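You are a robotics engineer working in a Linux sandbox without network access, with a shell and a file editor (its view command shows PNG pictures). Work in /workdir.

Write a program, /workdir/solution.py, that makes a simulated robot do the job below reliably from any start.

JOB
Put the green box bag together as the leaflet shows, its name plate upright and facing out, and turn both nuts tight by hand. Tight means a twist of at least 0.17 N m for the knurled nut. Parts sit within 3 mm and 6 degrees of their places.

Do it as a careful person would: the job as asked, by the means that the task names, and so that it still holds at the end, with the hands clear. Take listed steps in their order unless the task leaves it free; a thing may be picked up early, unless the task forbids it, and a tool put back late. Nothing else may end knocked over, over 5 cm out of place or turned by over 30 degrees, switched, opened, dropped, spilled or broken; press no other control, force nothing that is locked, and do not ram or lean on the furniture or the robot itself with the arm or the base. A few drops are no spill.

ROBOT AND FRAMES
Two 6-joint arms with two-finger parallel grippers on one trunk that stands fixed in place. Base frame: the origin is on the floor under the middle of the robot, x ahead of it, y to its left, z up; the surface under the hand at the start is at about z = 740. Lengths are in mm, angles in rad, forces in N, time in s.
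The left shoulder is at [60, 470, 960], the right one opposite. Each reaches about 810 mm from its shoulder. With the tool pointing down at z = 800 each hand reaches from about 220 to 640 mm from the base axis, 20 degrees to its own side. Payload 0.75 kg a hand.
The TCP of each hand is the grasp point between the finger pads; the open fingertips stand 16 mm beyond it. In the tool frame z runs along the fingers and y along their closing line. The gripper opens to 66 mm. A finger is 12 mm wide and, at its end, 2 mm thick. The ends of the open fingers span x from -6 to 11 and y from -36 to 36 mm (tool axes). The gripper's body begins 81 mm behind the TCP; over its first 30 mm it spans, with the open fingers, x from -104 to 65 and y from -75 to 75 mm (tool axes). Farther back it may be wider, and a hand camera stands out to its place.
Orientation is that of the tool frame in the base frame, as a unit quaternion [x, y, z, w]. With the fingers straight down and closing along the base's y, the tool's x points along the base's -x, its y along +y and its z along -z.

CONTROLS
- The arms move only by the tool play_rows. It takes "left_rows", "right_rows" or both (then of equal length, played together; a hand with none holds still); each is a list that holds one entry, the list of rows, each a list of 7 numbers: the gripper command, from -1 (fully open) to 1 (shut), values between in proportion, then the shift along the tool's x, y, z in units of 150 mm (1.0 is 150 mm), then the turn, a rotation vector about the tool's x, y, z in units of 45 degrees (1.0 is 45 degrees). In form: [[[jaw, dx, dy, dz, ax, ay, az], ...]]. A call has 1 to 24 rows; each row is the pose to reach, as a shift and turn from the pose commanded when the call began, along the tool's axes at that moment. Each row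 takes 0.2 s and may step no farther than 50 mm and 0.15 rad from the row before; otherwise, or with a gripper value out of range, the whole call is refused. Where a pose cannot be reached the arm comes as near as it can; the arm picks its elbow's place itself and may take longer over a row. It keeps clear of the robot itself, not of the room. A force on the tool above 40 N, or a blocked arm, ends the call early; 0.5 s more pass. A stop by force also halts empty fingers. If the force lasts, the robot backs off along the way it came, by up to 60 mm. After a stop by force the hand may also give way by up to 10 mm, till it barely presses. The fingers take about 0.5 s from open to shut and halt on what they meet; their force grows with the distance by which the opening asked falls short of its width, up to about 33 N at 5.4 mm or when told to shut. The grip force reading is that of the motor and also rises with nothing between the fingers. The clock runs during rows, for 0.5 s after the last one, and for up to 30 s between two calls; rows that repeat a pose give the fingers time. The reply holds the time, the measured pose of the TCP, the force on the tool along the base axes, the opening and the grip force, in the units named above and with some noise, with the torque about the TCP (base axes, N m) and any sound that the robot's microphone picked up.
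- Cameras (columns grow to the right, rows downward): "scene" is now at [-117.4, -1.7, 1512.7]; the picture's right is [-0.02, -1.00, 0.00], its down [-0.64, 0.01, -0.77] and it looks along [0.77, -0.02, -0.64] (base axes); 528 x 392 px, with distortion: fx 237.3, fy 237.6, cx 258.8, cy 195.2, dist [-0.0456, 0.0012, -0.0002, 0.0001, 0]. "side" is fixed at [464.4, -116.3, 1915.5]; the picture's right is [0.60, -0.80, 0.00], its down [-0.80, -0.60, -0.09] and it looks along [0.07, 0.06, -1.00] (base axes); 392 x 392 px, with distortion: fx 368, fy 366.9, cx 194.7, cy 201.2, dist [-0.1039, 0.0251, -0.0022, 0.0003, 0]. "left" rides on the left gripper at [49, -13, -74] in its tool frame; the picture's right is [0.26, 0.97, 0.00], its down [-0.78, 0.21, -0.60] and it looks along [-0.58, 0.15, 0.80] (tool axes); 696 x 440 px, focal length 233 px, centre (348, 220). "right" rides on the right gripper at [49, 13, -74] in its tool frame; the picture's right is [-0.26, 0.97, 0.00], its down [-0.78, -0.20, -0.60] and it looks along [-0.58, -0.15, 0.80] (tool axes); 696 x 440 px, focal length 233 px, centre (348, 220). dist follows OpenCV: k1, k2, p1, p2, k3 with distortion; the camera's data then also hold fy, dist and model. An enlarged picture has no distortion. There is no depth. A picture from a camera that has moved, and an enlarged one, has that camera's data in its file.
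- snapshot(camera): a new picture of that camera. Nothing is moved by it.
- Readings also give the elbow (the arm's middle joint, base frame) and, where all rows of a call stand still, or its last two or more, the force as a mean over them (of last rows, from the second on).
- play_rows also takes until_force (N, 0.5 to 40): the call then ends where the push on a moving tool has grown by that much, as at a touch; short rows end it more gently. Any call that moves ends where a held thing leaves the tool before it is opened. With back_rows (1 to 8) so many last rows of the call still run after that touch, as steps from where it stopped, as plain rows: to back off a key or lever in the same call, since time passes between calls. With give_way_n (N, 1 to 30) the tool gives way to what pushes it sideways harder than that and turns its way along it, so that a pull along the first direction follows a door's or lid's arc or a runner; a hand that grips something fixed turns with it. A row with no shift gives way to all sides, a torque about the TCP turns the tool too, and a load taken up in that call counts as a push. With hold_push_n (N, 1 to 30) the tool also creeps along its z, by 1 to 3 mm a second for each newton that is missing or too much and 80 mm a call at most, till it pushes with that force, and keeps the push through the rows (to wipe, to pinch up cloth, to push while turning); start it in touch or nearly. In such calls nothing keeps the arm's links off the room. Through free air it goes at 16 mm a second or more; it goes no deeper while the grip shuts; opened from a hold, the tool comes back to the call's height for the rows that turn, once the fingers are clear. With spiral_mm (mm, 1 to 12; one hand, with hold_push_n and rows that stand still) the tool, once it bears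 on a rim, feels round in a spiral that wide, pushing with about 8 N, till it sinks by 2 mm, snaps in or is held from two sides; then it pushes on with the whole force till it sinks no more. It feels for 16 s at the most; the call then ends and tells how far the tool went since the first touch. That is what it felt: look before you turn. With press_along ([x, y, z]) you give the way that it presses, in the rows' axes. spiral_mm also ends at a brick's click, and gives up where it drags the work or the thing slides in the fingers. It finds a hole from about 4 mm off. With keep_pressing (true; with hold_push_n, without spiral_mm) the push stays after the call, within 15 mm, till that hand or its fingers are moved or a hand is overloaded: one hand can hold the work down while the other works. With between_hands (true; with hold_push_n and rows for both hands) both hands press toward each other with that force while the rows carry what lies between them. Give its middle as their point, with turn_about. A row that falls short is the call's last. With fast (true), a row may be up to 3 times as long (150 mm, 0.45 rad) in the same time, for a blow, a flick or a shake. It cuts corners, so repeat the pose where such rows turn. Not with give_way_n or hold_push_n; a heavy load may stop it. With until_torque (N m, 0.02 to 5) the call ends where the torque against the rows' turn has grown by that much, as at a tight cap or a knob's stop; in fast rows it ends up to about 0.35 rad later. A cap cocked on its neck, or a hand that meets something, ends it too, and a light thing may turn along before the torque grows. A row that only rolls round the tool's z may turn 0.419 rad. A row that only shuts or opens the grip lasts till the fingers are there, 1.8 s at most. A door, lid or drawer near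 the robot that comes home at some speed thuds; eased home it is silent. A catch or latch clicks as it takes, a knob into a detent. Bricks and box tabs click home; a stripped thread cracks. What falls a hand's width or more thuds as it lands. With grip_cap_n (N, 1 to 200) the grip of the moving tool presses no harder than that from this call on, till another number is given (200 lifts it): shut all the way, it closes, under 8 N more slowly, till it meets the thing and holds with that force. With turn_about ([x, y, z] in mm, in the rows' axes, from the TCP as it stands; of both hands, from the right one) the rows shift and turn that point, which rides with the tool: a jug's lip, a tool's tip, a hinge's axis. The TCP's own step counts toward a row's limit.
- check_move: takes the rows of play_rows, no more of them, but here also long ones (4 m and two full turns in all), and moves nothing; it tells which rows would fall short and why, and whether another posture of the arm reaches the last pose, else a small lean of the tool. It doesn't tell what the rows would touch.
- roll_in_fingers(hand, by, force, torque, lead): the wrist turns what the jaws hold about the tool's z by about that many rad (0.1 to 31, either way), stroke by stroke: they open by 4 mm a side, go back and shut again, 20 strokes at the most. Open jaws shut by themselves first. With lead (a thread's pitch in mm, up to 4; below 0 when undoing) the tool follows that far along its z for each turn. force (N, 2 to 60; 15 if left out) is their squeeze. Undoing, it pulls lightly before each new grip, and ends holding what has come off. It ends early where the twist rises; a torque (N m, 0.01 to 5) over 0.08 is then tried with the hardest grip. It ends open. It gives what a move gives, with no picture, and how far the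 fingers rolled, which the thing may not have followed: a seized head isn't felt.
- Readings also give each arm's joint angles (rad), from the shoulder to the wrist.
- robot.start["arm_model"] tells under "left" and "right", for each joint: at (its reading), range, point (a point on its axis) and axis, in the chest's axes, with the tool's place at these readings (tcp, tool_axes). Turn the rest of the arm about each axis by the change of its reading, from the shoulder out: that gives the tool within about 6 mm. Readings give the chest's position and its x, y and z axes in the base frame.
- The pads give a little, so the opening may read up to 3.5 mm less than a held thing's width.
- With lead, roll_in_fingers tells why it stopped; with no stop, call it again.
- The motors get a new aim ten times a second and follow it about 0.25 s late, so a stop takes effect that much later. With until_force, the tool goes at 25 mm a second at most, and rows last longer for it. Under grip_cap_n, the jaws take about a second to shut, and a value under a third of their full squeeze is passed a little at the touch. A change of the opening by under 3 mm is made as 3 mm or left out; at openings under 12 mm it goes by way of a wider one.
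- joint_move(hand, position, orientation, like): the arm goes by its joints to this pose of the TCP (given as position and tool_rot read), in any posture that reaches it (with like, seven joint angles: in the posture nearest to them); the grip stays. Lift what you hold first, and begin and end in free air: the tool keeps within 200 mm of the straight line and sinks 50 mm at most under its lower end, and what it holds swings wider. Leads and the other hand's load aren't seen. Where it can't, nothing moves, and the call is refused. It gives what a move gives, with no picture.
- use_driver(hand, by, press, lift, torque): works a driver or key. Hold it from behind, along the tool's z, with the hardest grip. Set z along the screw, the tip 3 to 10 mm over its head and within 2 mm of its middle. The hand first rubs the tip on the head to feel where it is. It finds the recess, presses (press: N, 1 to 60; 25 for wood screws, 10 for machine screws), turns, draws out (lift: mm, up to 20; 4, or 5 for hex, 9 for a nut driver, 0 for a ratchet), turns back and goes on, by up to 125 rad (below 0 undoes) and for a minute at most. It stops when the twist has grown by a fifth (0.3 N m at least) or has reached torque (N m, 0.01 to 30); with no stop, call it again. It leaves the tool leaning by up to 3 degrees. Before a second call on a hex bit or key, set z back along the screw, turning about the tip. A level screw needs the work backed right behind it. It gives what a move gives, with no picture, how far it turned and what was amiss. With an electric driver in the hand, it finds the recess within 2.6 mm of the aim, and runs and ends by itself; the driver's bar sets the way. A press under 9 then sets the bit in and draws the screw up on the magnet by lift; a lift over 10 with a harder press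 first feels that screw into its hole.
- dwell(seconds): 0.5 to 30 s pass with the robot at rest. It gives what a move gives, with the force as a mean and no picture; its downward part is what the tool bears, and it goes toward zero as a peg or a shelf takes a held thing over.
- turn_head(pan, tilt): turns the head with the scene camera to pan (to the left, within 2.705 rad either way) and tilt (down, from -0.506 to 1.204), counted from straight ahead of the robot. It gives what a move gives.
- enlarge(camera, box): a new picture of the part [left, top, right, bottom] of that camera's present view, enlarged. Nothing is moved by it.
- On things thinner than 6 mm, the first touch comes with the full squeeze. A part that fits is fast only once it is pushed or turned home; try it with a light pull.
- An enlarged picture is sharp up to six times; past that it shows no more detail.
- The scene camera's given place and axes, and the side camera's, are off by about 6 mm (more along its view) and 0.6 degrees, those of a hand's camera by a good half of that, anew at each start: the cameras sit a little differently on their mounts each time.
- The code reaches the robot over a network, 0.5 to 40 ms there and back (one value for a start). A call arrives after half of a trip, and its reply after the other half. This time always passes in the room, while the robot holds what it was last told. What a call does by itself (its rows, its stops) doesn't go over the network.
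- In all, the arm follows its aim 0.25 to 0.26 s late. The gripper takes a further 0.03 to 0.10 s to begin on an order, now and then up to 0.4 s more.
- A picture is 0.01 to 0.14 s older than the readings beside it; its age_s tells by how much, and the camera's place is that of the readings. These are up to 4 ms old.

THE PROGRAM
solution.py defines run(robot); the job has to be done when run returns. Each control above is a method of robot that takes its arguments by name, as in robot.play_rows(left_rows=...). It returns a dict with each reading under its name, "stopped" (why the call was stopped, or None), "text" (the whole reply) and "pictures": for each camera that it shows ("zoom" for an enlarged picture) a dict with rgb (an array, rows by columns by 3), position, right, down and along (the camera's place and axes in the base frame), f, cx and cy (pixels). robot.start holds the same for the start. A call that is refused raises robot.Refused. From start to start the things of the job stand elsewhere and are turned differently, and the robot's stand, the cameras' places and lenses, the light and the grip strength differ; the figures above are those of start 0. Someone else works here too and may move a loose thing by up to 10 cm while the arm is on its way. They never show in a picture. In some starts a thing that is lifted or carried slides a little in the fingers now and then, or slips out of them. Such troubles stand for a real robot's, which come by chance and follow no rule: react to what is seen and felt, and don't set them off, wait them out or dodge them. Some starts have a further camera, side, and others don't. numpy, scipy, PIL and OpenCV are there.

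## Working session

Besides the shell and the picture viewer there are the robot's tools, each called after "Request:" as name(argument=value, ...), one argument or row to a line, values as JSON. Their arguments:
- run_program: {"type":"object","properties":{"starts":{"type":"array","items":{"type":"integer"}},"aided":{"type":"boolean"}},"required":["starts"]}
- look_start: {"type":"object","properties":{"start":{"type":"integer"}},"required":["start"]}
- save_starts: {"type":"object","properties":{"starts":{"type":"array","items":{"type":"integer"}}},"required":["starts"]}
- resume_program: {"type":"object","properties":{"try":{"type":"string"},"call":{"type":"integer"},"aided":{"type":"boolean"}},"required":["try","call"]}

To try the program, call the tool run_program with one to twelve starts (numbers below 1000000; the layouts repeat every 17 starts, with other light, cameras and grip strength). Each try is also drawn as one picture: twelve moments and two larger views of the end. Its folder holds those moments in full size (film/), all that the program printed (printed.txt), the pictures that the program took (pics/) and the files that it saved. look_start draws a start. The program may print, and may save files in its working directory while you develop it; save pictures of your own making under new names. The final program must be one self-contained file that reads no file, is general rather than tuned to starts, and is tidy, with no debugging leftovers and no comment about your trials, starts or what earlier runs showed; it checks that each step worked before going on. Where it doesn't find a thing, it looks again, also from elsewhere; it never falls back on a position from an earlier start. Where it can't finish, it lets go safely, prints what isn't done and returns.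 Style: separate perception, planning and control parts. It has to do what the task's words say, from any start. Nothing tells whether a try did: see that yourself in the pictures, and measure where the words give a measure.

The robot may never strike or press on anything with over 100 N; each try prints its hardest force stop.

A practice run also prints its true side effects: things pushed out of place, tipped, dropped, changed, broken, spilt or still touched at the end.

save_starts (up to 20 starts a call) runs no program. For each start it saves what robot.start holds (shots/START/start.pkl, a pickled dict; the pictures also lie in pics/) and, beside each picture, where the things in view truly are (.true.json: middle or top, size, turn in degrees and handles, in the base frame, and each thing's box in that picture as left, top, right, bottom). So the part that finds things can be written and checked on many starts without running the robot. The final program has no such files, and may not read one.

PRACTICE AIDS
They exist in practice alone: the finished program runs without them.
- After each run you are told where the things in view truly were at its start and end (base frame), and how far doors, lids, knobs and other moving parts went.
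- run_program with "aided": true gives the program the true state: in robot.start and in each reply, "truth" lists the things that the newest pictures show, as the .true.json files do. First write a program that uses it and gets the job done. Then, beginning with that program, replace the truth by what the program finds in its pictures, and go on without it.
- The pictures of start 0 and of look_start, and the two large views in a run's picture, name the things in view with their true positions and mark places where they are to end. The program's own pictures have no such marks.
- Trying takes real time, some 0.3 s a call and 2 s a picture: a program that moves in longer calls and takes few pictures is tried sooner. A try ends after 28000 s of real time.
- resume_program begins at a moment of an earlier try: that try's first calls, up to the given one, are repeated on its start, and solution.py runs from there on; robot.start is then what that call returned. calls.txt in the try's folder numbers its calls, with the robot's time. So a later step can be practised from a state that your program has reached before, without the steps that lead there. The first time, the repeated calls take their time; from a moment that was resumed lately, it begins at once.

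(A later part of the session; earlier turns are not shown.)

View /workdir/runs/037_start20/film.png

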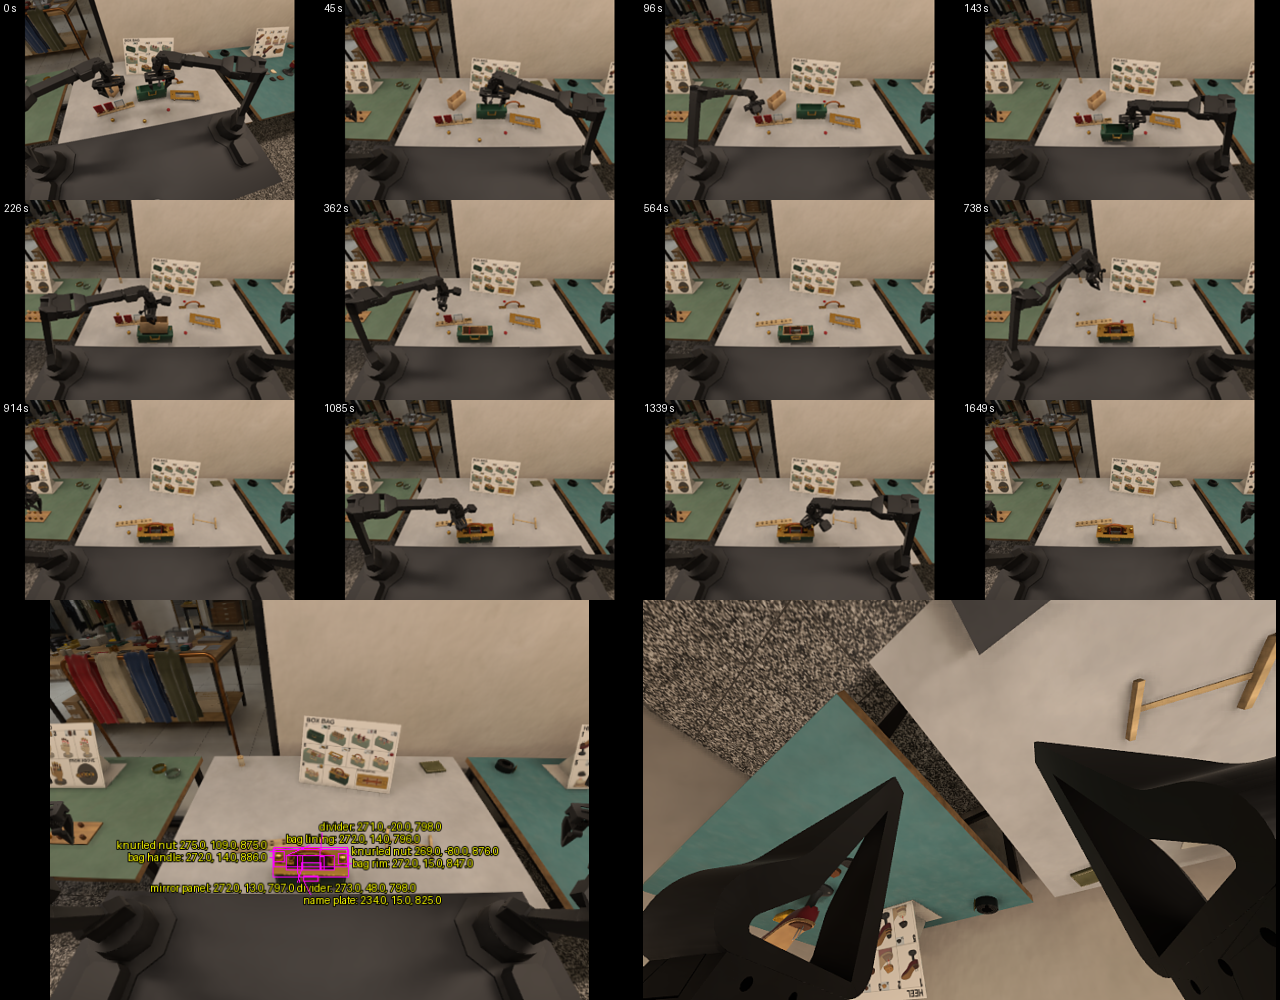

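```bash
cd /workdir && cat src/a_geometry.py src/b_shapes.py src/c_parts.py
```

```text
from contextlib import contextmanager
from copy import copy
from functools import lru_cache
from itertools import islice

import numpy as np
import cv2
from scipy.spatial import ConvexHull
from scipy.spatial.transform import Rotation


class Setback(Exception):
    """A look, a plan or a move didn't work out."""


# =============================================================================
# Geometry: poses are 4 x 4 matrices, lengths in mm, angles in rad
# =============================================================================

DEG = np.pi / 180
X, Y, UP = np.eye(3)


def turn(vector):
    return cv2.Rodrigues(np.asarray(vector, float))[0]


def rot_x(angle):
    return turn([angle, 0, 0])


def rot_y(angle):
    return turn([0, angle, 0])


def rot_z(angle):
    return turn([0, 0, angle])


def turn_vector(matrix):
    return Rotation.from_matrix(matrix).as_rotvec()


def pose(place=(0, 0, 0), axes=None):
    result = np.eye(4)
    result[:3, 3] = place
    if axes is not None:
        result[:3, :3] = axes
    return result


def shift(x=0.0, y=0.0, z=0.0):
    return pose((x, y, z))


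def raised(a, by):
    return shift(z=by) @ a


def backed(tool, by):
    return tool @ shift(z=-by)


def inverse(a):
    return pose(-a[:3, :3].T @ a[:3, 3], a[:3, :3].T)


def apply(a, points):
    return np.asarray(points, float) @ a[:3, :3].T + a[:3, 3]


def nudged(a, step):
    """The pose after a shift step[:3] and a turn step[3:] about its own origin, both in base axes."""
    return pose(a[:3, 3] + step[:3], turn(step[3:]) @ a[:3, :3])


def step_between(a, b):
    """The step that nudges a into b."""
    return np.r_[b[:3, 3] - a[:3, 3], turn_vector(b[:3, :3] @ a[:3, :3].T)]


def yaw_of(a):
    return np.arctan2(a[1, 0], a[0, 0])


def tilt_of(a):
    return np.arccos(np.clip(a[2, 2], -1, 1))


def is_upright(a):
    return tilt_of(a) < 3 * DEG


def wrapped(angle, period=2 * np.pi):
    return (angle + period / 2) % period - period / 2


def norm(vectors):
    return np.linalg.norm(vectors, axis=-1)


def unit(vectors):
    return vectors / (norm(vectors)[..., None] + 1e-12)


def skew(v):
    return np.array([[0, -v[2], v[1]], [v[2], 0, -v[0]], [-v[1], v[0], 0]])


# =============================================================================
# Models: shapes made of convex pieces, and their edges
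# =============================================================================

# Typical colour, and whether faces that look up are reliably the brighter ones.
MATERIALS = {
    "table": ((185, 172, 160), False), "green": ((42, 78, 52), True), "red": ((135, 24, 32), True),
    "brass": ((160, 112, 38), False), "tan": ((165, 122, 80), True), "steel": ((105, 120, 125), True),
    "glass": ((175, 170, 165), False), "amber": ((165, 78, 28), False), "black": ((30, 28, 28), False),
    "hole": ((70, 50, 25), False),
}
MATERIAL = {name: i for i, name in enumerate(MATERIALS)}


def tone(rgb):
    """Two log colour ratios and the log brightness: differences in them don't depend on the light."""
    r, g, b = np.moveaxis(np.log(np.maximum(np.asarray(rgb, np.float32), 0) + 8), -1, 0)
    return np.stack([r - g, g - b, (r + g + b) / 3], -1)


TONES = tone([colour for colour, _ in MATERIALS.values()])
MATTE = np.array([matte for _, matte in MATERIALS.values()])


def box(xs, ys, zs):
    return np.array([(x, y, z) for x in xs for y in ys for z in zs], float)


def rounded_box(xs, ys, zs, radius):
    arc = np.linspace(0, np.pi / 2, 5)
    ball = np.array([(np.cos(a) * np.cos(b), np.sin(a) * np.cos(b), np.sin(b)) for a in arc for b in arc[:-1]]
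                    + [(0, 0, 1)])
    low, high = np.min([xs, ys, zs], 1), np.max([xs, ys, zs], 1)
    core = (high - low) / 2 - radius
    return np.vstack([(low + high) / 2 + sign * (core + radius * ball) for sign in box(*[(-1, 1)] * 3)])


def circle(x, y, z, radius, sides=32):
    a = np.arange(sides) * 2 * np.pi / sides
    return np.c_[x + radius * np.cos(a), y + radius * np.sin(a), np.full(sides, z)]


def lathe(x, y, profile, sides=32):
    return np.vstack([circle(x, y, z, radius, sides) for radius, z in profile])


def mirrored(points, x=1, y=1):
    return points * np.array([x, y, 1])


def meets_box(eye, rays, low, high):
    t1, t2 = (low - eye) / rays, (high - eye) / rays
    return np.maximum(np.minimum(t1, t2).max(1), 0) < np.maximum(t1, t2).min(1)


class Shape:
    """pieces: (material, points) of convex pieces. marks: (material, other material, loop, face normal) of
    outlines on a flat face, running anticlockwise round the first material. trust tells which points on the
    edges are modelled well enough to measure by."""

    def __init__(self, pieces, marks=(), grain=2.0, trust=None):
        self.points = np.vstack([p for _, p in pieces] + [m[2] for m in marks])
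        self.materials = [MATERIAL[m] for m, _ in pieces]
        self.low, self.high = self.points.min(0), self.points.max(0)
        self.planes, self.bounds, self.corners = [], [], []
        edges, first = [], 0
        for piece, (material, points) in enumerate(pieces):
            hull = ConvexHull(points)
            self.planes.append(hull.equations[np.unique(hull.equations.round(4), axis=0, return_index=True)[1]])
            self.bounds.append((points.min(0), points.max(0)))
            self.corners.append(points[hull.vertices])
            for face, corners in enumerate(hull.simplices):
                for k, other in enumerate(hull.neighbors[face]):
                    a, b = hull.equations[face, :3], hull.equations[other, :3]
                    if other > face and a @ b < 0.9999:
                        edges.append((*(np.delete(corners, k) + first), *a, *b, MATERIAL[material], -1, piece))
            first += len(points)
        for material, other, loop, normal in marks:
            for k in range(len(loop)):
                edges.append((first + k, first + (k + 1) % len(loop), *normal, *normal,
                              MATERIAL[material], MATERIAL[other], -1))
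            first += len(loop)
        self._cut(np.array(edges), grain)
        self.cloud = self.at[np.unique((self.at / 3.5).round(), axis=0, return_index=True)[1]]
        self.trusted = np.ones(len(self.at), bool) if trust is None else trust(self.at)
        self.middle = (self.low + self.high) / 2
        self.hull = self.points[ConvexHull(self.points).vertices]

    def _cut(self, edges, grain):
        """Cuts the edges into short bits and leaves out those where two pieces join."""
        ends = edges[:, :2].astype(int)
        lengths = norm(self.points[ends[:, 1]] - self.points[ends[:, 0]])
        counts = np.ceil(lengths / grain).astype(int)
        index = np.repeat(np.arange(len(edges)), counts)
        share = np.concatenate([(np.arange(n) + 0.5) / n for n in counts])
        a, b = self.points[ends[index, 0]], self.points[ends[index, 1]]
        at, n1, n2 = a + share[:, None] * (b - a), edges[index, 2:5], edges[index, 5:8]
        beside = unit(n2 - n1 * np.sum(n1 * n2, 1)[:, None]), unit(n1 - n2 * np.sum(n1 * n2, 1)[:, None])
        free = ~(self.contains(at + 0.2 * n2 - 0.05 * beside[1]) | self.contains(at + 0.2 * n1 - 0.05 * beside[0]))
        index = index[free]
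        self.at, self.along, self.n1, self.n2 = at[free], unit(b - a)[free], n1[free], n2[free]
        self.length = (lengths / counts)[index]
        self.inner, self.outer, self.piece = edges[index, 8:].astype(int).T
        self.sharp = np.sum(self.n1 * self.n2, 1) < 0.8

    def skin(self, count):
        """Points spread evenly over the faces that look out into the open, with their normals (the longer, the more
        area a point stands for) and materials."""
        hulls = [ConvexHull(corners) for corners in self.corners]
        faces = np.vstack([hull.points[hull.simplices] for hull in hulls])
        normals = np.vstack([hull.equations[:, :3] for hull in hulls])
        materials = np.repeat(self.materials, [len(hull.simplices) for hull in hulls])
        areas = norm(np.cross(faces[:, 1] - faces[:, 0], faces[:, 2] - faces[:, 0]))
        rng = np.random.default_rng(0)
        face = rng.choice(len(faces), 30 * count, p=areas / areas.sum())
        points = np.sum(faces[face] * rng.dirichlet(np.ones(3), len(face))[..., None], 1)
        shut_in = np.any([self.contains(points + way * normals[face]) for way in (0.3, *range(2, 160, 2))], 0)
        points, normals, materials = points[~shut_in], normals[face[~shut_in]], materials[face[~shut_in]]
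        gaps, nearest, picked = np.full(len(points), np.inf), np.zeros(len(points), int), []
        for k in range(count):
            picked.append(gaps.argmax())
            apart = norm(points - points[picked[-1]]) + 20 * norm(normals - normals[picked[-1]])
            gaps, nearest = np.minimum(gaps, apart), np.where(apart < gaps, k, nearest)
        shares = np.bincount(nearest) * count / len(points)
        return points[picked], normals[picked] * shares[:, None], materials[picked]

    def contains(self, points):
        inside = np.zeros(len(points), bool)
        for planes, (low, high) in zip(self.planes, self.bounds):
            near = np.flatnonzero(((points > low) & (points < high)).all(1))
            inside[near] |= (points[near] @ planes[:, :3].T + planes[:, 3]).max(1) < 0
        return inside

    def distance(self, points, within=40.0):
        """How far the nearest of the points is from the shape (a little short of that near its corners)."""
        least = within
        for planes, (low, high) in zip(self.planes, self.bounds):
            near = points[((points > low - least) & (points < high + least)).all(1)]
            if len(near):
                least = min(least, (near @ planes[:, :3].T + planes[:, 3]).max(1).min())
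        return least

    def cast(self, eye, rays, skip=-1):
        """Where eye + t * ray first meets the shape, but for each ray's piece to skip: t, material and normal."""
        first, material, normal = np.full(len(rays), np.inf), np.zeros(len(rays), int), np.zeros((len(rays), 3))
        rays = np.where(np.abs(rays) < 1e-9, 1e-9, rays)
        if not meets_box(eye, rays, self.low, self.high).any():
            return first, material, normal
        for piece, (planes, bounds, stuff) in enumerate(zip(self.planes, self.bounds, self.materials)):
            near = np.flatnonzero(meets_box(eye, rays, *bounds) & (skip != piece))
            if not len(near):
                continue
            rate = rays[near] @ planes[:, :3].T
            t = -(planes[:, :3] @ eye + planes[:, 3]) / np.where(np.abs(rate) < 1e-9, 1e-9, rate)
            entries = np.where(rate <= -1e-9, t, -np.inf)
            enter, leave = entries.max(1), np.where(rate > -1e-9, t, np.inf).min(1)
            hit = (enter < leave) & (enter > 0) & (enter < first[near])
            first[near[hit]], material[near[hit]] = enter[hit], stuff
            normal[near[hit]] = planes[entries[hit].argmax(1), :3]
        return first, material, normal

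    def edges_seen_from(self, eye):
        """Bits of outline, crease and mark that face the eye; with each the normal of its nearer face, the way
        across it that leads off that face, and whether it is outline."""
        view = unit(eye - self.at)
        c1, c2 = np.sum(self.n1 * view, 1), np.sum(self.n2 * view, 1)
        outline = c1 * c2 < 0
        mark = self.outer >= 0
        index = np.flatnonzero((outline | ((np.minimum(c1, c2) > 0.08) & (self.sharp | mark))) & self.trusted)
        swap = (c2 > c1)[index, None]
        near, far = np.where(swap, self.n2[index], self.n1[index]), np.where(swap, self.n1[index], self.n2[index])
        off = np.cross(self.along[index], near)
        off *= np.where(mark[index] | (np.sum(off * far, 1) > 0), 1, -1)[:, None]
        across = unit(np.cross(self.along[index], view[index]))
        across *= np.sign(np.sum(across * off, 1))[:, None]
        return index, near, far, across, outline[index]


# =============================================================================
# Models: the parts. x runs along a part, -y is its front, and the origin is the middle of its underside
# =============================================================================

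TABLE, WORK_AREA = 740.0, np.array([[195.0, -560.0], [750.0, 560.0]])
BAG_TOP, STUD_X, STUD_TOP = 105.0, 95.0, 134.0
BOTH = (1, -1)


def rib(inner, outer, ys, bottom, top, tip, taper):
    """One side of a groove; its top slopes away from the groove."""
    return np.vstack([box((inner, outer), ys, (bottom, top - taper)),
                      box((outer + np.sign(inner - outer) * tip, outer), ys, (top,))])


def walls(material, outside, cavity_x, cavity_y, floor):
    """An open box with the given outside, as five convex pieces."""
    ends, sides = outside.copy(), outside.copy()
    ends[:, 0] = np.where(outside[:, 0] < 0, cavity_x, outside[:, 0])
    sides[:, 0] = np.sign(outside[:, 0]) * cavity_x
    sides[:, 1] = np.where(outside[:, 1] < 0, cavity_y, outside[:, 1])
    pieces = [mirrored(ends, x=s) for s in BOTH] + [mirrored(sides, y=s) for s in BOTH]
    return [(material, p) for p in pieces + [box((-cavity_x, cavity_x), (-cavity_y, cavity_y), (0, floor))]]


def stud_holes(z, radius):
    return [("hole", "brass", circle(s * STUD_X, 0, z, radius, 24), UP) for s in BOTH]


def bag_shape():
    pieces = walls("green", rounded_box((-110, 110), (-36, 36), (0, BAG_TOP), 4.9), 79.9, 31, 9)
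    pieces.append(("brass", box((-29, 29), (-44, -36), (66.9, 70.4))))
    for s in BOTH:
        pieces += [("brass", lathe(s * STUD_X, 0, [(2.95, BAG_TOP), (2.95, STUD_TOP - 1), (2, STUD_TOP)], 24)),
                   ("brass", box((s * 25.6, s * 29), (-44, -36), (70.4, 102.7))),
                   ("brass", box((s * 21.6, s * 25.6), (-44, -41.3), (70.4, 99.8)))]
    return Shape(pieces, trust=lambda p: p[:, 2] > 12)


# Too little light gets this deep into the bag to show any edges.
SHADE = Shape([("black", box((-79, 79), (-30, 30), (10, 82)))], grain=50)


@lru_cache(None)
def lining_shape(width=61):
    """A grip across the lining squashes it to a smaller width."""
    pieces = walls("tan", box((-79.5, 79.5), (-30.5, 30.5), (0, 96)), 76.5, 27.5, 3)
    pieces += [("tan", rib(x + k * 2.9, x + k * 6, (s * 24.5, s * 27.5), 3, 94.6, 1.15, 4.7))
               for x in (33.85, -33.85) for k in BOTH for s in BOTH]
    return Shape([(material, points * [1, width / 61, 1]) for material, points in pieces],
                 trust=lambda p: (p[:, 2] > 70) | (np.abs(p[:, 0]) > 79) | (np.abs(p[:, 1]) > width / 2 - 0.5))


def divider_shape():
    return Shape([("red", box((-27.1, 27.1), (-2.4, 2.4), (0, 90)))]
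                 + [("red", rib(k * 3, k * 6.2, (s * 2.4, s * 5.6), 0, 90, 1.1, 4.3)) for k in BOTH for s in BOTH])


GLASS = np.array([26.2, 39.3])


def mirror_shape():
    glass = np.array([(x * GLASS[0], -2.45, 44 + z * GLASS[1]) for x, z in ((-1, -1), (1, -1), (1, 1), (-1, 1))])
    return Shape([("steel", box((-30.9, 30.9), (-2.45, 2.45), (0, 88)))],
                 [("glass", "steel", mirrored(glass, s, s), (0, -s, 0)) for s in BOTH])


# The name on the plate's front, in cells 0.5 mm wide and 1 mm high.
LETTERING = np.array([[" .+#".index(cell) for cell in row] for row in (
    "                                                                            ",
    "   ....   ..              .+.                                               ",
    "  .+##+  .+#+.            .++.                                              ",
    "   +##+  .###.    ..  ....+++.  ...         .....    ..   ..     ..   ...   ",
    "   +##+. .##+.   +##+.++..+##. .+##.  ... .+++.+++  +##. .+#+.  .##. .+#+.  ",
    "   +##+   +##+   +##+.   .###+  +###....  +##+.+++  +##.  +##.  +##.  +##.  ",
    "  .###+   .###.  +##.     ###+   +###+.   +##+.     +##.  +##.  +##.  +##+  ",
    "  .###+   .##+.  +##.    .###+    +##+.   .##+.     +##.  +##.  +##.  +##+  ",
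    "   .++.  ....    .++.     .++.    .++.     .....    .++.  .++.  ....  ..+.  ",
    "                                                                            ")], np.float32)


def plate_shape():
    return Shape([("brass", box((-25, 25), (-1.75, 1.75), (0, 32)))], grain=1)


def rim_shape():
    return Shape([("brass", box((s * 72.5, s * 112), (-44, 44), (0, 6))) for s in BOTH]
                 + [("brass", box((-72.5, 72.5), (s * 25.05, s * 44), (0, 6))) for s in BOTH], stud_holes(6, 3.9))


def handle_shape():
    b = np.arange(16) * np.pi / 8
    rings = [np.c_[(63.2 + 6.84 * np.cos(b)) * np.cos(a), 6.84 * np.sin(b), 3.3 + (62.8 + 6.84 * np.cos(b)) * np.sin(a)]
             for a in np.linspace(0, np.pi, 17)[1:-1]]
    return Shape([("brass", box((s * 51.2, s * 109), (-12.9, 12.9), (0, 5.5))) for s in BOTH]
                 + [("brass", lathe(s * 62.7, 0, [(8.2, 5.5), (8.2, 15)], 16)) for s in BOTH]
                 + [("amber", np.vstack(pair)) for pair in zip(rings, rings[1:])], stud_holes(5.5, 3.8),
                 trust=lambda p: (p[:, 2] > 20) | ((p[:, 2] < 6) & (np.hypot(np.abs(p[:, 0]) - 62.7, p[:, 1]) > 9)))


def washer_shape():
    return Shape([("red", lathe(0, 0, [(11.5, 0), (12.5, 1), (12.5, 7), (11.5, 8)], 48))],
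                 [("red", "red", circle(0, 0, 8, 4.2, 24), UP)], grain=1)


def nut_shape():
    dome = [(12.5 * np.cos(a), 12 + 10.8 * np.sin(a)) for a in np.linspace(0.15, 1.45, 9)]
    return Shape([("brass", lathe(0, 0, [(12.5, 0), (12.5, 12)] + dome, 48))],
                 [("brass", "brass", circle(0, 0, 0, 4.2, 24)[::-1], -UP)], grain=1)


HOLDER_SLOTS = {"divider 1": -101.0, "divider 2": -34.0, "mirror": 38.0, "plate": 106.0}


def holder_shape():
    clips = [("tan", box((x + k * apart - 5, x + k * apart + 5), (s * 3, s * 9), (6, top)))
             for x, apart, top in zip(HOLDER_SLOTS.values(), (17, 17, 20, 15), (24, 24, 24, 16))
             for k in BOTH for s in BOTH]
    return Shape([("tan", box((-135, 135), (-22, 22), (0, 6)))] + clips, trust=lambda p: np.abs(p[:, 1]) > 10)


def rest_shape():
    return Shape([("tan", box((s * 74, s * 86), (-50, 50), (0, 14))) for s in BOTH]
                 + [("tan", box((-74, 74), (-6, 6), (0, 4)))])


class Pinch:
    """Two opposite faces to hold a part by. point lies between the pads, which close along across and come in
    along inward; steady: good enough to fit the part with; soft: the faces give under a squeeze."""

    def __init__(self, point, across, width, inward=(0, 0, -1), cost=0.0, steady=True, soft=False):
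        y, z = np.asarray(across, float), np.asarray(inward, float)
        self.frame = pose(point, np.c_[np.cross(y, z), y, z])
        self.width, self.cost, self.steady, self.soft = width, cost, steady, soft


class Kind:
    """A kind of part. alike: the poses in which it looks and fits the same. tumbles: the other ways it may lie.
    A flat part has the same outline however it is flipped."""

    def __init__(self, shape, pinches=(), alike=(np.eye(4),), tumbles=(), is_round=False, is_flat=False):
        self.shape, self.pinches, self.alike, self.is_round, self.is_flat = shape, pinches, alike, is_round, is_flat
        self.flips = [np.eye(4)] + [half_turn(axis, shape.middle[2]) for axis in (Y, UP, X)]
        self.rests = [shift(z=-(shape.points @ axes[2]).min()) @ pose(axes=axes) for axes in (np.eye(3), *tumbles)]


def half_turn(axis, z=0.0):
    return shift(z=z) @ pose(axes=turn(np.pi * np.asarray(axis))) @ shift(z=-z)


def round_pinches(z, inward=-UP, **traits):
    return [Pinch((0, 0, z), rot_z(a) @ X, 25, rot_z(a) @ inward, **traits) for a in np.arange(12) * 15 * DEG]


def panel_pinches(width, thickness, height, top):
    """For a panel that has fallen: by its long edges, with the fingertips just level with its far face; and by its
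    faces, from below or from a side."""
    return ([Pinch((0, 0, top), X, width, cost=4)]
            + [Pinch((0, s * (thickness / 2 - 4.4), z), X, width, s * Y, 4, z == top)
               for s in BOTH for z in (top, height / 2, height - top)]
            + [Pinch((s * (width / 2 - 9), 0, z), Y, thickness, -s * X, 4, False) for s in BOTH for z in (top, height - top)])


def leg_pinches(angle):
    """For a handle on its side: across the arch, this far up from a foot."""
    radii = [np.array([s * np.cos(angle), 0, np.sin(angle)]) for s in BOTH]
    return [Pinch(63 * radius + 3.3 * UP, radius, 13.7, s * Y, 4, False) for radius in radii for s in BOTH]


REVERSIBLE = (np.eye(4), half_turn(UP))
ON_FACE, ON_END, TOPSY = rot_x(90 * DEG), rot_y(90 * DEG), rot_x(180 * DEG)
KINDS = {
    "bag": Kind(bag_shape(), [Pinch((s * STUD_X, 0, 92), X, 30) for s in BOTH], tumbles=(ON_FACE, ON_FACE.T)),
    "lining": Kind(lining_shape(), [Pinch((0, 0, 86), Y, 61, soft=True), Pinch((0, 0, 12), Y, 61, UP, 1, False, True)]
                   + [Pinch((0, s * 29, 78), Y, 3, cost=1, steady=False) for s in BOTH]
                   + [Pinch((s * 78, y, z), X, 3, cost=2 + abs(y) / 4, steady=False)
                      for s in BOTH for y, z in ((0, 78), (8, 84), (-8, 84))], REVERSIBLE, (ON_FACE, ON_END, TOPSY)),
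    "divider": Kind(divider_shape(), [Pinch((0, 0, 80), Y, 12)] + panel_pinches(54.2, 4.8, 90, 80), REVERSIBLE,
                    (ON_FACE, ON_END), is_flat=True),
    "mirror": Kind(mirror_shape(), [Pinch((0, 0, 78), Y, 4.9)] + panel_pinches(61.8, 4.9, 88, 78), REVERSIBLE,
                   (ON_FACE, ON_END), is_flat=True),
    "plate": Kind(plate_shape(), [Pinch((0, 0, 27), Y, 3.5)] + panel_pinches(50, 3.5, 32, 26),
                  tumbles=(ON_FACE, ON_FACE.T), is_flat=True),
    "rim": Kind(rim_shape(), [Pinch((x, s * 34.5, 5.5), Y, 19, cost=abs(x) / 12, steady=not x) for s in BOTH for x in (0, 45, -45)]
                + [Pinch((s * 92.2, 0, 5.5), X, 39.5, cost=2, steady=False) for s in BOTH], REVERSIBLE, is_flat=True),
    "handle": Kind(handle_shape(), [Pinch((0, 0, 67), rot_x(a * DEG) @ Y, 13.7, rot_x(a * DEG) @ -UP, (a / 15) ** 2, a == 0)
                                    for a in range(-45, 46, 5)] + leg_pinches(20 * DEG) + leg_pinches(60 * DEG),
                   REVERSIBLE, (rot_x(96 * DEG),)),
    "washer": Kind(washer_shape(), round_pinches(6.5), REVERSIBLE, (ON_FACE,), is_round=True, is_flat=True),
    "nut": Kind(nut_shape(), round_pinches(10.5) + [pinch for z, inward in ((7, Y), (7, -Y), (5, UP))
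                                                    for pinch in round_pinches(z, inward, cost=1, steady=False)],
                REVERSIBLE, (rot_x(86 * DEG), rot_x(163 * DEG)), is_round=True),
    "holder": Kind(holder_shape()),
    "rest": Kind(rest_shape()),
}

# What the two stands carry at first, and where.
STOCK = {"holder": {name: shift(x, 0, 6) for name, x in HOLDER_SLOTS.items()}, "rest": {"rim": shift(z=14)}}

# Where each part sits in the bag, in the leaflet's order.
SEATS = {
    "lining": shift(z=9),
    "divider 1": pose((-33.85, 0, 12), rot_z(90 * DEG)), "divider 2": pose((33.85, 0, 12), rot_z(90 * DEG)),
    "mirror": shift(z=12), "plate": shift(0, -38.6, 70.4), "rim": shift(z=105), "handle": shift(z=111),
    "washer 1": shift(-STUD_X, 0, 117), "washer 2": shift(STUD_X, 0, 117),
    "nut 1": shift(-STUD_X, 0, 125), "nut 2": shift(STUD_X, 0, 125),
}
THINGS = ("bag", *STOCK, *SEATS)
NUTS = ("nut 1", "nut 2")
THREAD_PITCH = 1.0


class Fit:
    """How a part goes in. entry: how far above its seat it begins to engage. hosts: what it slides into.
    snug: along which of its x and y it has next to no play. bias: where to aim beside the seat, along y.
    last: the way that it slides by itself, because the fingers don't fit into the bag beside it.
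    top: where to press if it sticks."""

    def __init__(self, entry, top, hosts=("bag",), snug=(0, 0), bias=0.0, last=0.0):
        self.entry, self.top, self.hosts = entry, top, hosts
        self.snug, self.bias, self.last = np.array([*snug, 0]), bias, last


FITS = {
    "lining": Fit(96, (0, 29, 96), snug=(1, 1), last=19),
    "divider": Fit(93, (0, 0, 90), ("lining",), (1, 0)),
    "mirror": Fit(90, (0, 0, 88), ("divider 1", "divider 2"), (1, 0)),
    "plate": Fit(32.3, (0, 0, 32), snug=(1, 0), bias=0.8, last=15),
    "rim": Fit(29, (0, 31, 6)), "handle": Fit(23, (0, 0, 73)), "washer": Fit(17, (0, 9, 8)), "nut": Fit(9, (0, 0, 23)),
}


def fit_of(name):
    return FITS[name.split()[0]]


def kind_of(name):
    return KINDS[name.split()[0]]
```

```bash
cd /workdir && cat src/d_robot.py src/k_control.py
```

```text
# =============================================================================
# Models: the robot
# =============================================================================

HANDS = ("left", "right")
SIDE = {"left": 1, "right": -1}
SHOULDER = {hand: np.array([60.0, 470.0 * side, 960.0]) for hand, side in SIDE.items()}
UPPER_ARM, FOREARM, TOOL_LENGTH = np.array([59.55, 0.0, 300.0]), 300.0, 199.8
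JOINT_LOW = np.array([-3.0, -1.75, 0.40, -2.6, 0.35, -2.95])
JOINT_HIGH = np.array([3.0, 1.15, 3.00, 2.6, 2.15, 2.95])
WIDEST = 66.0
PAD = np.array([3.5, 0.0, 11.0])

FINGER_TIP = np.vstack([box((-1.44, 8.45), (0, 1.47), (15.9,)), box((-21.2, 19.95), (5.38, 25.26), (-40,))])
FINGER_ROOT = np.vstack([FINGER_TIP[4:], box((-24, 29), (7, 32), (-56, -81))])
FINGERS = [Shape([("black", mirrored(p, y=s)) for p in (FINGER_TIP, FINGER_ROOT)], grain=4) for s in BOTH]
OPEN_FINGERS = Shape([("black", mirrored(FINGER_TIP + Y * WIDEST / 2, y=s)) for s in BOTH],
                     grain=1, trust=lambda p: p[:, 2] > -30)
HAND_BODY = Shape([("black", box(*sides)) for sides in (
    ((-34, 34), (-76, 76), (-135, -75)), ((30, 66), (-27, 27), (-105, -65)),
    ((-104, -30), (-30, 30), (-155, -100)), ((-40, 40), (-40, 40), (-230, -135)))], grain=8)
LINK = Shape([("black", box((-32, 32), (-38, 38), (0, 300)))], grain=10)
BASE_PLATE = Shape([("black", box((-150, 180), (-700, 700), (TABLE, 833)))], grain=8)


def other(hand):
    return "left" if hand == "right" else "right"


def links(hand, q):
    """The frames of the six joints (each before its link), their axes, and the tool's pose."""
    frames, axes, now = [], [], pose(SHOULDER[hand])
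    offsets = (0, 0, 0), UPPER_ARM, (0, 0, FOREARM), (0, 0, 0), (0, 0, 0), (0, 0, TOOL_LENGTH)
    for angle, rolls, offset in zip(q, (1, 0, 0, 1, 0, 1), offsets):
        axis = np.array([0.0, 1 - rolls, -SIDE[hand] * rolls])
        now = now @ pose(axes=turn(axis * angle))
        frames.append(now)
        axes.append(now[:3, :3] @ axis)
        now = now @ pose(offset)
    return np.array(frames), np.array(axes), now


def forward(hand, q):
    return links(hand, q)[2]


def jacobian(hand, q, point=None):
    """How a point riding on the tool (the TCP if none) shifts and turns with the joints."""
    frames, axes, tool = links(hand, q)
    return np.vstack([np.cross(axes, (tool[:3, 3] if point is None else point) - frames[:, :3, 3]).T, axes.T])


def weight_on_joints(hand, q):
    """Roughly the torque (N m) of the arm's own weight on each joint."""
    frames, axes, tool = links(hand, q)
    at = frames[:, :3, 3]
    masses = (1, 0.3 * at[1] + 0.7 * at[2], 0.8), (2, (at[2] + at[3]) / 2, 0.75), (5, (at[4] + tool[:3, 3]) / 2, 0.9)
    return sum(np.sum(axes * np.cross(place - at, -0.0098 * mass * UP), 1) * (np.arange(6) <= last)
               for last, place, mass in masses)


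def backward(hand, tool):
    """Joint angles for a pose, with the elbow up and the wrist bent down."""
    spin = -SIDE[hand]
    wrist = tool[:3, 3] - TOOL_LENGTH * tool[:3, 2] - SHOULDER[hand]
    upper, crook = norm(UPPER_ARM), np.arctan2(UPPER_ARM[0], UPPER_ARM[2])
    bend = np.arccos(np.clip((wrist @ wrist - upper ** 2 - FOREARM ** 2) / (2 * upper * FOREARM), -1, 0.998))
    waist = np.arctan2(wrist[1], wrist[0])
    lift = (np.arctan2(np.hypot(*wrist[:2]), wrist[2]) - crook
            - np.arctan2(FOREARM * np.sin(bend), upper + FOREARM * np.cos(bend)))
    m = (rot_z(waist) @ rot_y(lift + bend + crook)).T @ tool[:3, :3]
    return np.array([spin * waist, lift, bend + crook, spin * np.arctan2(m[1, 2], m[0, 2]),
                     np.arccos(np.clip(m[2, 2], -1, 1)), spin * np.arctan2(m[2, 1], -m[2, 0])])


def room_in_joints(q):
    """How far the nearest joint is from the end of its easy range; below zero the pose is out of reach."""
    return np.minimum(q - JOINT_LOW, JOINT_HIGH - q).min()


def pointing_down(yaw=0.0, lean=0.0):
    """Tool axes with the camera facing along yaw, and the wrist leaning back to the camera's side."""
    return rot_z(yaw) @ rot_y(np.pi - lean)


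def camera_mount(hand):
    """The hand camera's pose in the tool frame, as built."""
    side = SIDE[hand]
    axes = np.array([[0.256 * side, 0.967, 0], [-0.776, 0.2055 * side, -0.596], [-0.576, 0.153 * side, 0.803]]).T
    return pose((48.3, -12.75 * side, -73.8), Rotation.from_matrix(axes).as_matrix())


def finger_bodies(tool, gap):
    return [(finger, tool @ shift(y=s * gap / 2)) for finger, s in zip(FINGERS, BOTH)]


def fingertips(gap):
    return np.vstack([mirrored(FINGER_TIP[:4] + Y * gap / 2, y=s) for s in BOTH])


def arm_bodies(hand, q, tool):
    frames = links(hand, q)[0]
    return [(HAND_BODY, tool), (LINK, frames[2]), (LINK, frames[1] @ pose(axes=rot_y(11 * DEG)))]


# =============================================================================
# Control: the arms
# =============================================================================

class Link:
    """Calls the robot, and hands each reply's readings to the world."""

    def __init__(self, robot, world):
        self.robot, self.world, self.last = robot, world, robot.start
        self._read(robot.start)

    def _read(self, reply):
        self.last = reply
        for hand in HANDS:
            q = np.delete(reply[hand + "_joint angles"], 2)
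            slope = jacobian(hand, q)[:3]
            miss = reply[hand + "_position"] - forward(hand, q)[:3, 3]
            q = q + slope.T @ np.linalg.solve(slope @ slope.T + 150 ** 2 * np.eye(3), miss)
            self.world.read(hand, q, reply[hand + "_finger_gap"])

    def call(self, control, **arguments):
        try:
            reply = getattr(self.robot, control)(**arguments)
        except self.robot.Refused as refusal:
            raise Setback(f"{control} was refused: {refusal}") from refusal
        if "left_joint angles" in reply:
            self._read(reply)
        return reply


class Arm:
    """The joints stop short of their command by their friction. That is made up for, and a pose is met best when
    every joint comes in from the same side each time."""

    FRICTION = np.array([2.3, 14, 4.5, 2.7, 2, 3.4]) / 1000
    RUN_UP = np.array([16, 20, 12, 22, 14, 22]) / 1000
    EASE_IN = (0.3, 0.55, 0.75, 0.88, 0.96, 1.0)

    def __init__(self, link, world, hand):
        self.link, self.world, self.hand = link, world, hand
        self.command, self.opening = world.joints[hand], WIDEST
        self.sag, self.side = np.array([0, 18, 7, 0, 2, 0]) / 1000, np.ones(6)

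    @property
    def tool(self):
        return self.world.place(self.hand)

    @property
    def gap(self):
        return self.world.gap[self.hand]

    @property
    def twist(self):
        """The torque with which the wrist, pointing down, turns clockwise."""
        return self.link.last[self.hand + "_moment"][2]

    def _rows(self, commands):
        start = inverse(forward(self.hand, self.command))
        steps = [step_between(np.eye(4), start @ forward(self.hand, q)) for q in commands]
        jaw = 1 - 2 * self.opening / WIDEST
        return {self.hand + "_rows": [[[jaw, *(s[:3] / 150).tolist(), *(s[3:] / (45 * DEG)).tolist()] for s in steps]]}

    def _play(self, commands, **options):
        for first in range(0, len(commands), 24):
            part = commands[first:first + 24]
            reply = self.link.call("play_rows", **self._rows(part), **options)
            self.command = part[-1]
            if reply["stopped"] or np.abs(self.world.joints[self.hand] - self.command).max() > 0.15:
                self.command = self.world.joints[self.hand]
                raise Setback(f"the {self.hand} arm was stopped: {reply['stopped']}")

    def _aim(self):
        """The joint angles that the present command is meant to give."""
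        return self.command + self.sag - self.FRICTION * self.side

    def _commands(self, joints):
        """Commands that bring the joints to these angles one after another, in spite of sag and friction."""
        commands, before = [], self._aim()
        for q in joints:
            turning = (q - before) * self.side < -0.002
            self.side = np.where(turning, -self.side, self.side)
            before = np.where((q - before) * self.side > 0, q, before)
            commands.append(q - self.sag + self.FRICTION * self.side)
        return commands

    def _learn(self, rate):
        self.sag = self.sag + rate * (self.world.joints[self.hand] - self._aim())

    def _paced(self, path, pace):
        """Rows along a path of joint angles, starting and ending gently."""
        fine = np.vstack([np.linspace(a, b, int(np.abs(b - a).max() / 0.04) + 2) for a, b in zip(path, path[1:])])
        tools = [forward(self.hand, q) for q in fine]
        steps = np.array([step_between(a, b) for a, b in zip(tools, tools[1:])])
        time = np.r_[0, np.cumsum(np.maximum(norm(steps[:, :3]), 290 * norm(steps[:, 3:])) / pace + 1e-9)]
        count = int(np.ceil(time[-1])) + 2
        rates = np.minimum(np.minimum(np.arange(1, count + 1), np.arange(count, 0, -1)), 3)
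        rates = rates if 3 * time[-1] <= 1.05 * rates.sum() else np.insert(rates, count // 2, 3)
        at = np.cumsum(rates) / rates.sum() * time[-1]
        return list(np.array([np.interp(at, time, joint) for joint in fine.T]).T)

    def follow(self, path, pace=30.0, free=True):
        self._play(self._commands(self._paced(path, pace)))
        if free:
            self._learn(0.6)

    def line(self, *goals, pace=8.0):
        """Goes straight to one pose after another."""
        start = self.world.tool_at(self.hand, self._aim())
        tools = [start]
        for a, b in zip((start, *goals), goals):
            step = step_between(a, b)
            count = int(max(norm(step[:3]), 200 * norm(step[3:])) / 15) + 1
            tools += [nudged(a, step * (k + 1) / count) for k in range(count)]
        self.follow([self.world.joints_for(self.hand, tool) for tool in tools], pace, free=False)

    def sink(self, goal):
        """Goes straight to a pose, and makes up for it where the joints stop a little short."""
        along = unit(step_between(self.tool, goal)[:3])
        self.line(goal, pace=5)
        for _ in range(2):
            if 1.2 < step_between(self.tool, goal)[:3] @ along < 6:
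                self._learn(0.8)
                self.line(goal, pace=5)

    def move_by(self, way, pace):
        self.line(pose(way) @ self.world.tool_at(self.hand, self._aim()), pace=pace)

    def rise(self, by, pace=8.0):
        self.move_by(by * UP, pace)

    def press(self, force, level):
        """Sinks in small steps until the tool is down at a level and pushes with a force; tells whether it does."""
        for _ in range(25):
            push = self.link.last[self.hand + "_ft_force"][2]
            if push > force * (1 if self.tool[2, 3] < level + 2.5 else 2.5):
                return True
            self.rise(-1.5, 1.5)
        return False

    def rolled_to(self, angle):
        """The roll that brings the wrist to an angle from the middle of its range."""
        return angle + SIDE[self.hand] * self.command[5]

    def roll(self, angle, sink=0.0, step=0.14, **options):
        """Turns the tool about its own axis, sinking a little on the way; tells whether it got all the way round."""
        change = np.linalg.solve(jacobian(self.hand, self._aim()), [0, 0, -sink, 0, 0, 0])
        change[5] -= SIDE[self.hand] * angle
        count = int(abs(angle) / step) + 1
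        commands = self.command + np.outer(np.arange(1, count + 1) / count, change)
        slack = (self.world.joints[self.hand] - self.command) * [1, 1, 1, 1, 1, 0]
        try:
            for part in np.array_split(commands, int(abs(angle) / 2.9) + 1):
                self._play(part, **options)
        except Setback:
            self._play([self.command - slack])
            return False
        return True

    def unwind(self):
        """Takes the twist off the wrist."""
        self._play([np.r_[self.command[:5], self.world.joints[self.hand][5]]] * 2)

    def travel(self, goal):
        self.follow(Surroundings(self.world, self.hand).route(goal, max(self.gap, self.opening)))

    def get_clear(self):
        path = Surroundings(self.world, self.hand).way_out(self.gap)
        if len(path) > 1:
            self.follow(path, 10.0)

    def jump(self, q):
        """Goes by its joints through free air; this also tells the robot the command outright."""
        tool = forward(self.hand, q)
        self.link.call("joint_move", hand=self.hand, position=tool[:3, 3].tolist(),
                       orientation=Rotation.from_matrix(tool[:3, :3]).as_quat().tolist(), like=np.insert(q, 2, 0).tolist())
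        self.command = q

    def miss(self, goal, points, along):
        """How far points that ride on the tool are from where they should be: across a direction, and along it."""
        off = apply(self.tool, points) - apply(goal, points)
        return norm(off - np.outer(off @ along, along)).max(), np.abs(off @ along).max()

    def settle(self, goal, points, along, tolerance, tries=10):
        """Comes in along a direction, again and again, until the points (tool frame) are where the goal has them."""
        q = self.world.joints_for(self.hand, goal)
        back = self.world.joints_for(self.hand, pose(-12 * along) @ goal)
        side = np.where(q - back < -0.003, -1.0, 1.0)
        run_up = back - side * self.RUN_UP
        for k in range(tries):
            self._play(self._commands(self._paced([self._aim(), back], 20) + [run_up]
                                      + [run_up + (q - run_up) * share for share in self.EASE_IN]))
            across, short = self.miss(goal, points, along)
            self._learn(0.85 if across > 2 or short > 3 else 0.4)
            if max(across / tolerance, short / 1.2) < 1 + 0.1 * k:
                return True
        return False

    def pause(self):
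        self._play([self.command] * 3)

    def let_fingers_settle(self):
        for _ in range(5):
            before = self.gap
            self.pause()
            if abs(self.gap - before) < 0.5:
                return

    def open_to(self, opening):
        self.opening = min(opening, WIDEST)
        self.pause()

    def shut(self, force):
        self.opening = 0.0
        self._play([self.command] * 5, grip_cap_n=force)
```

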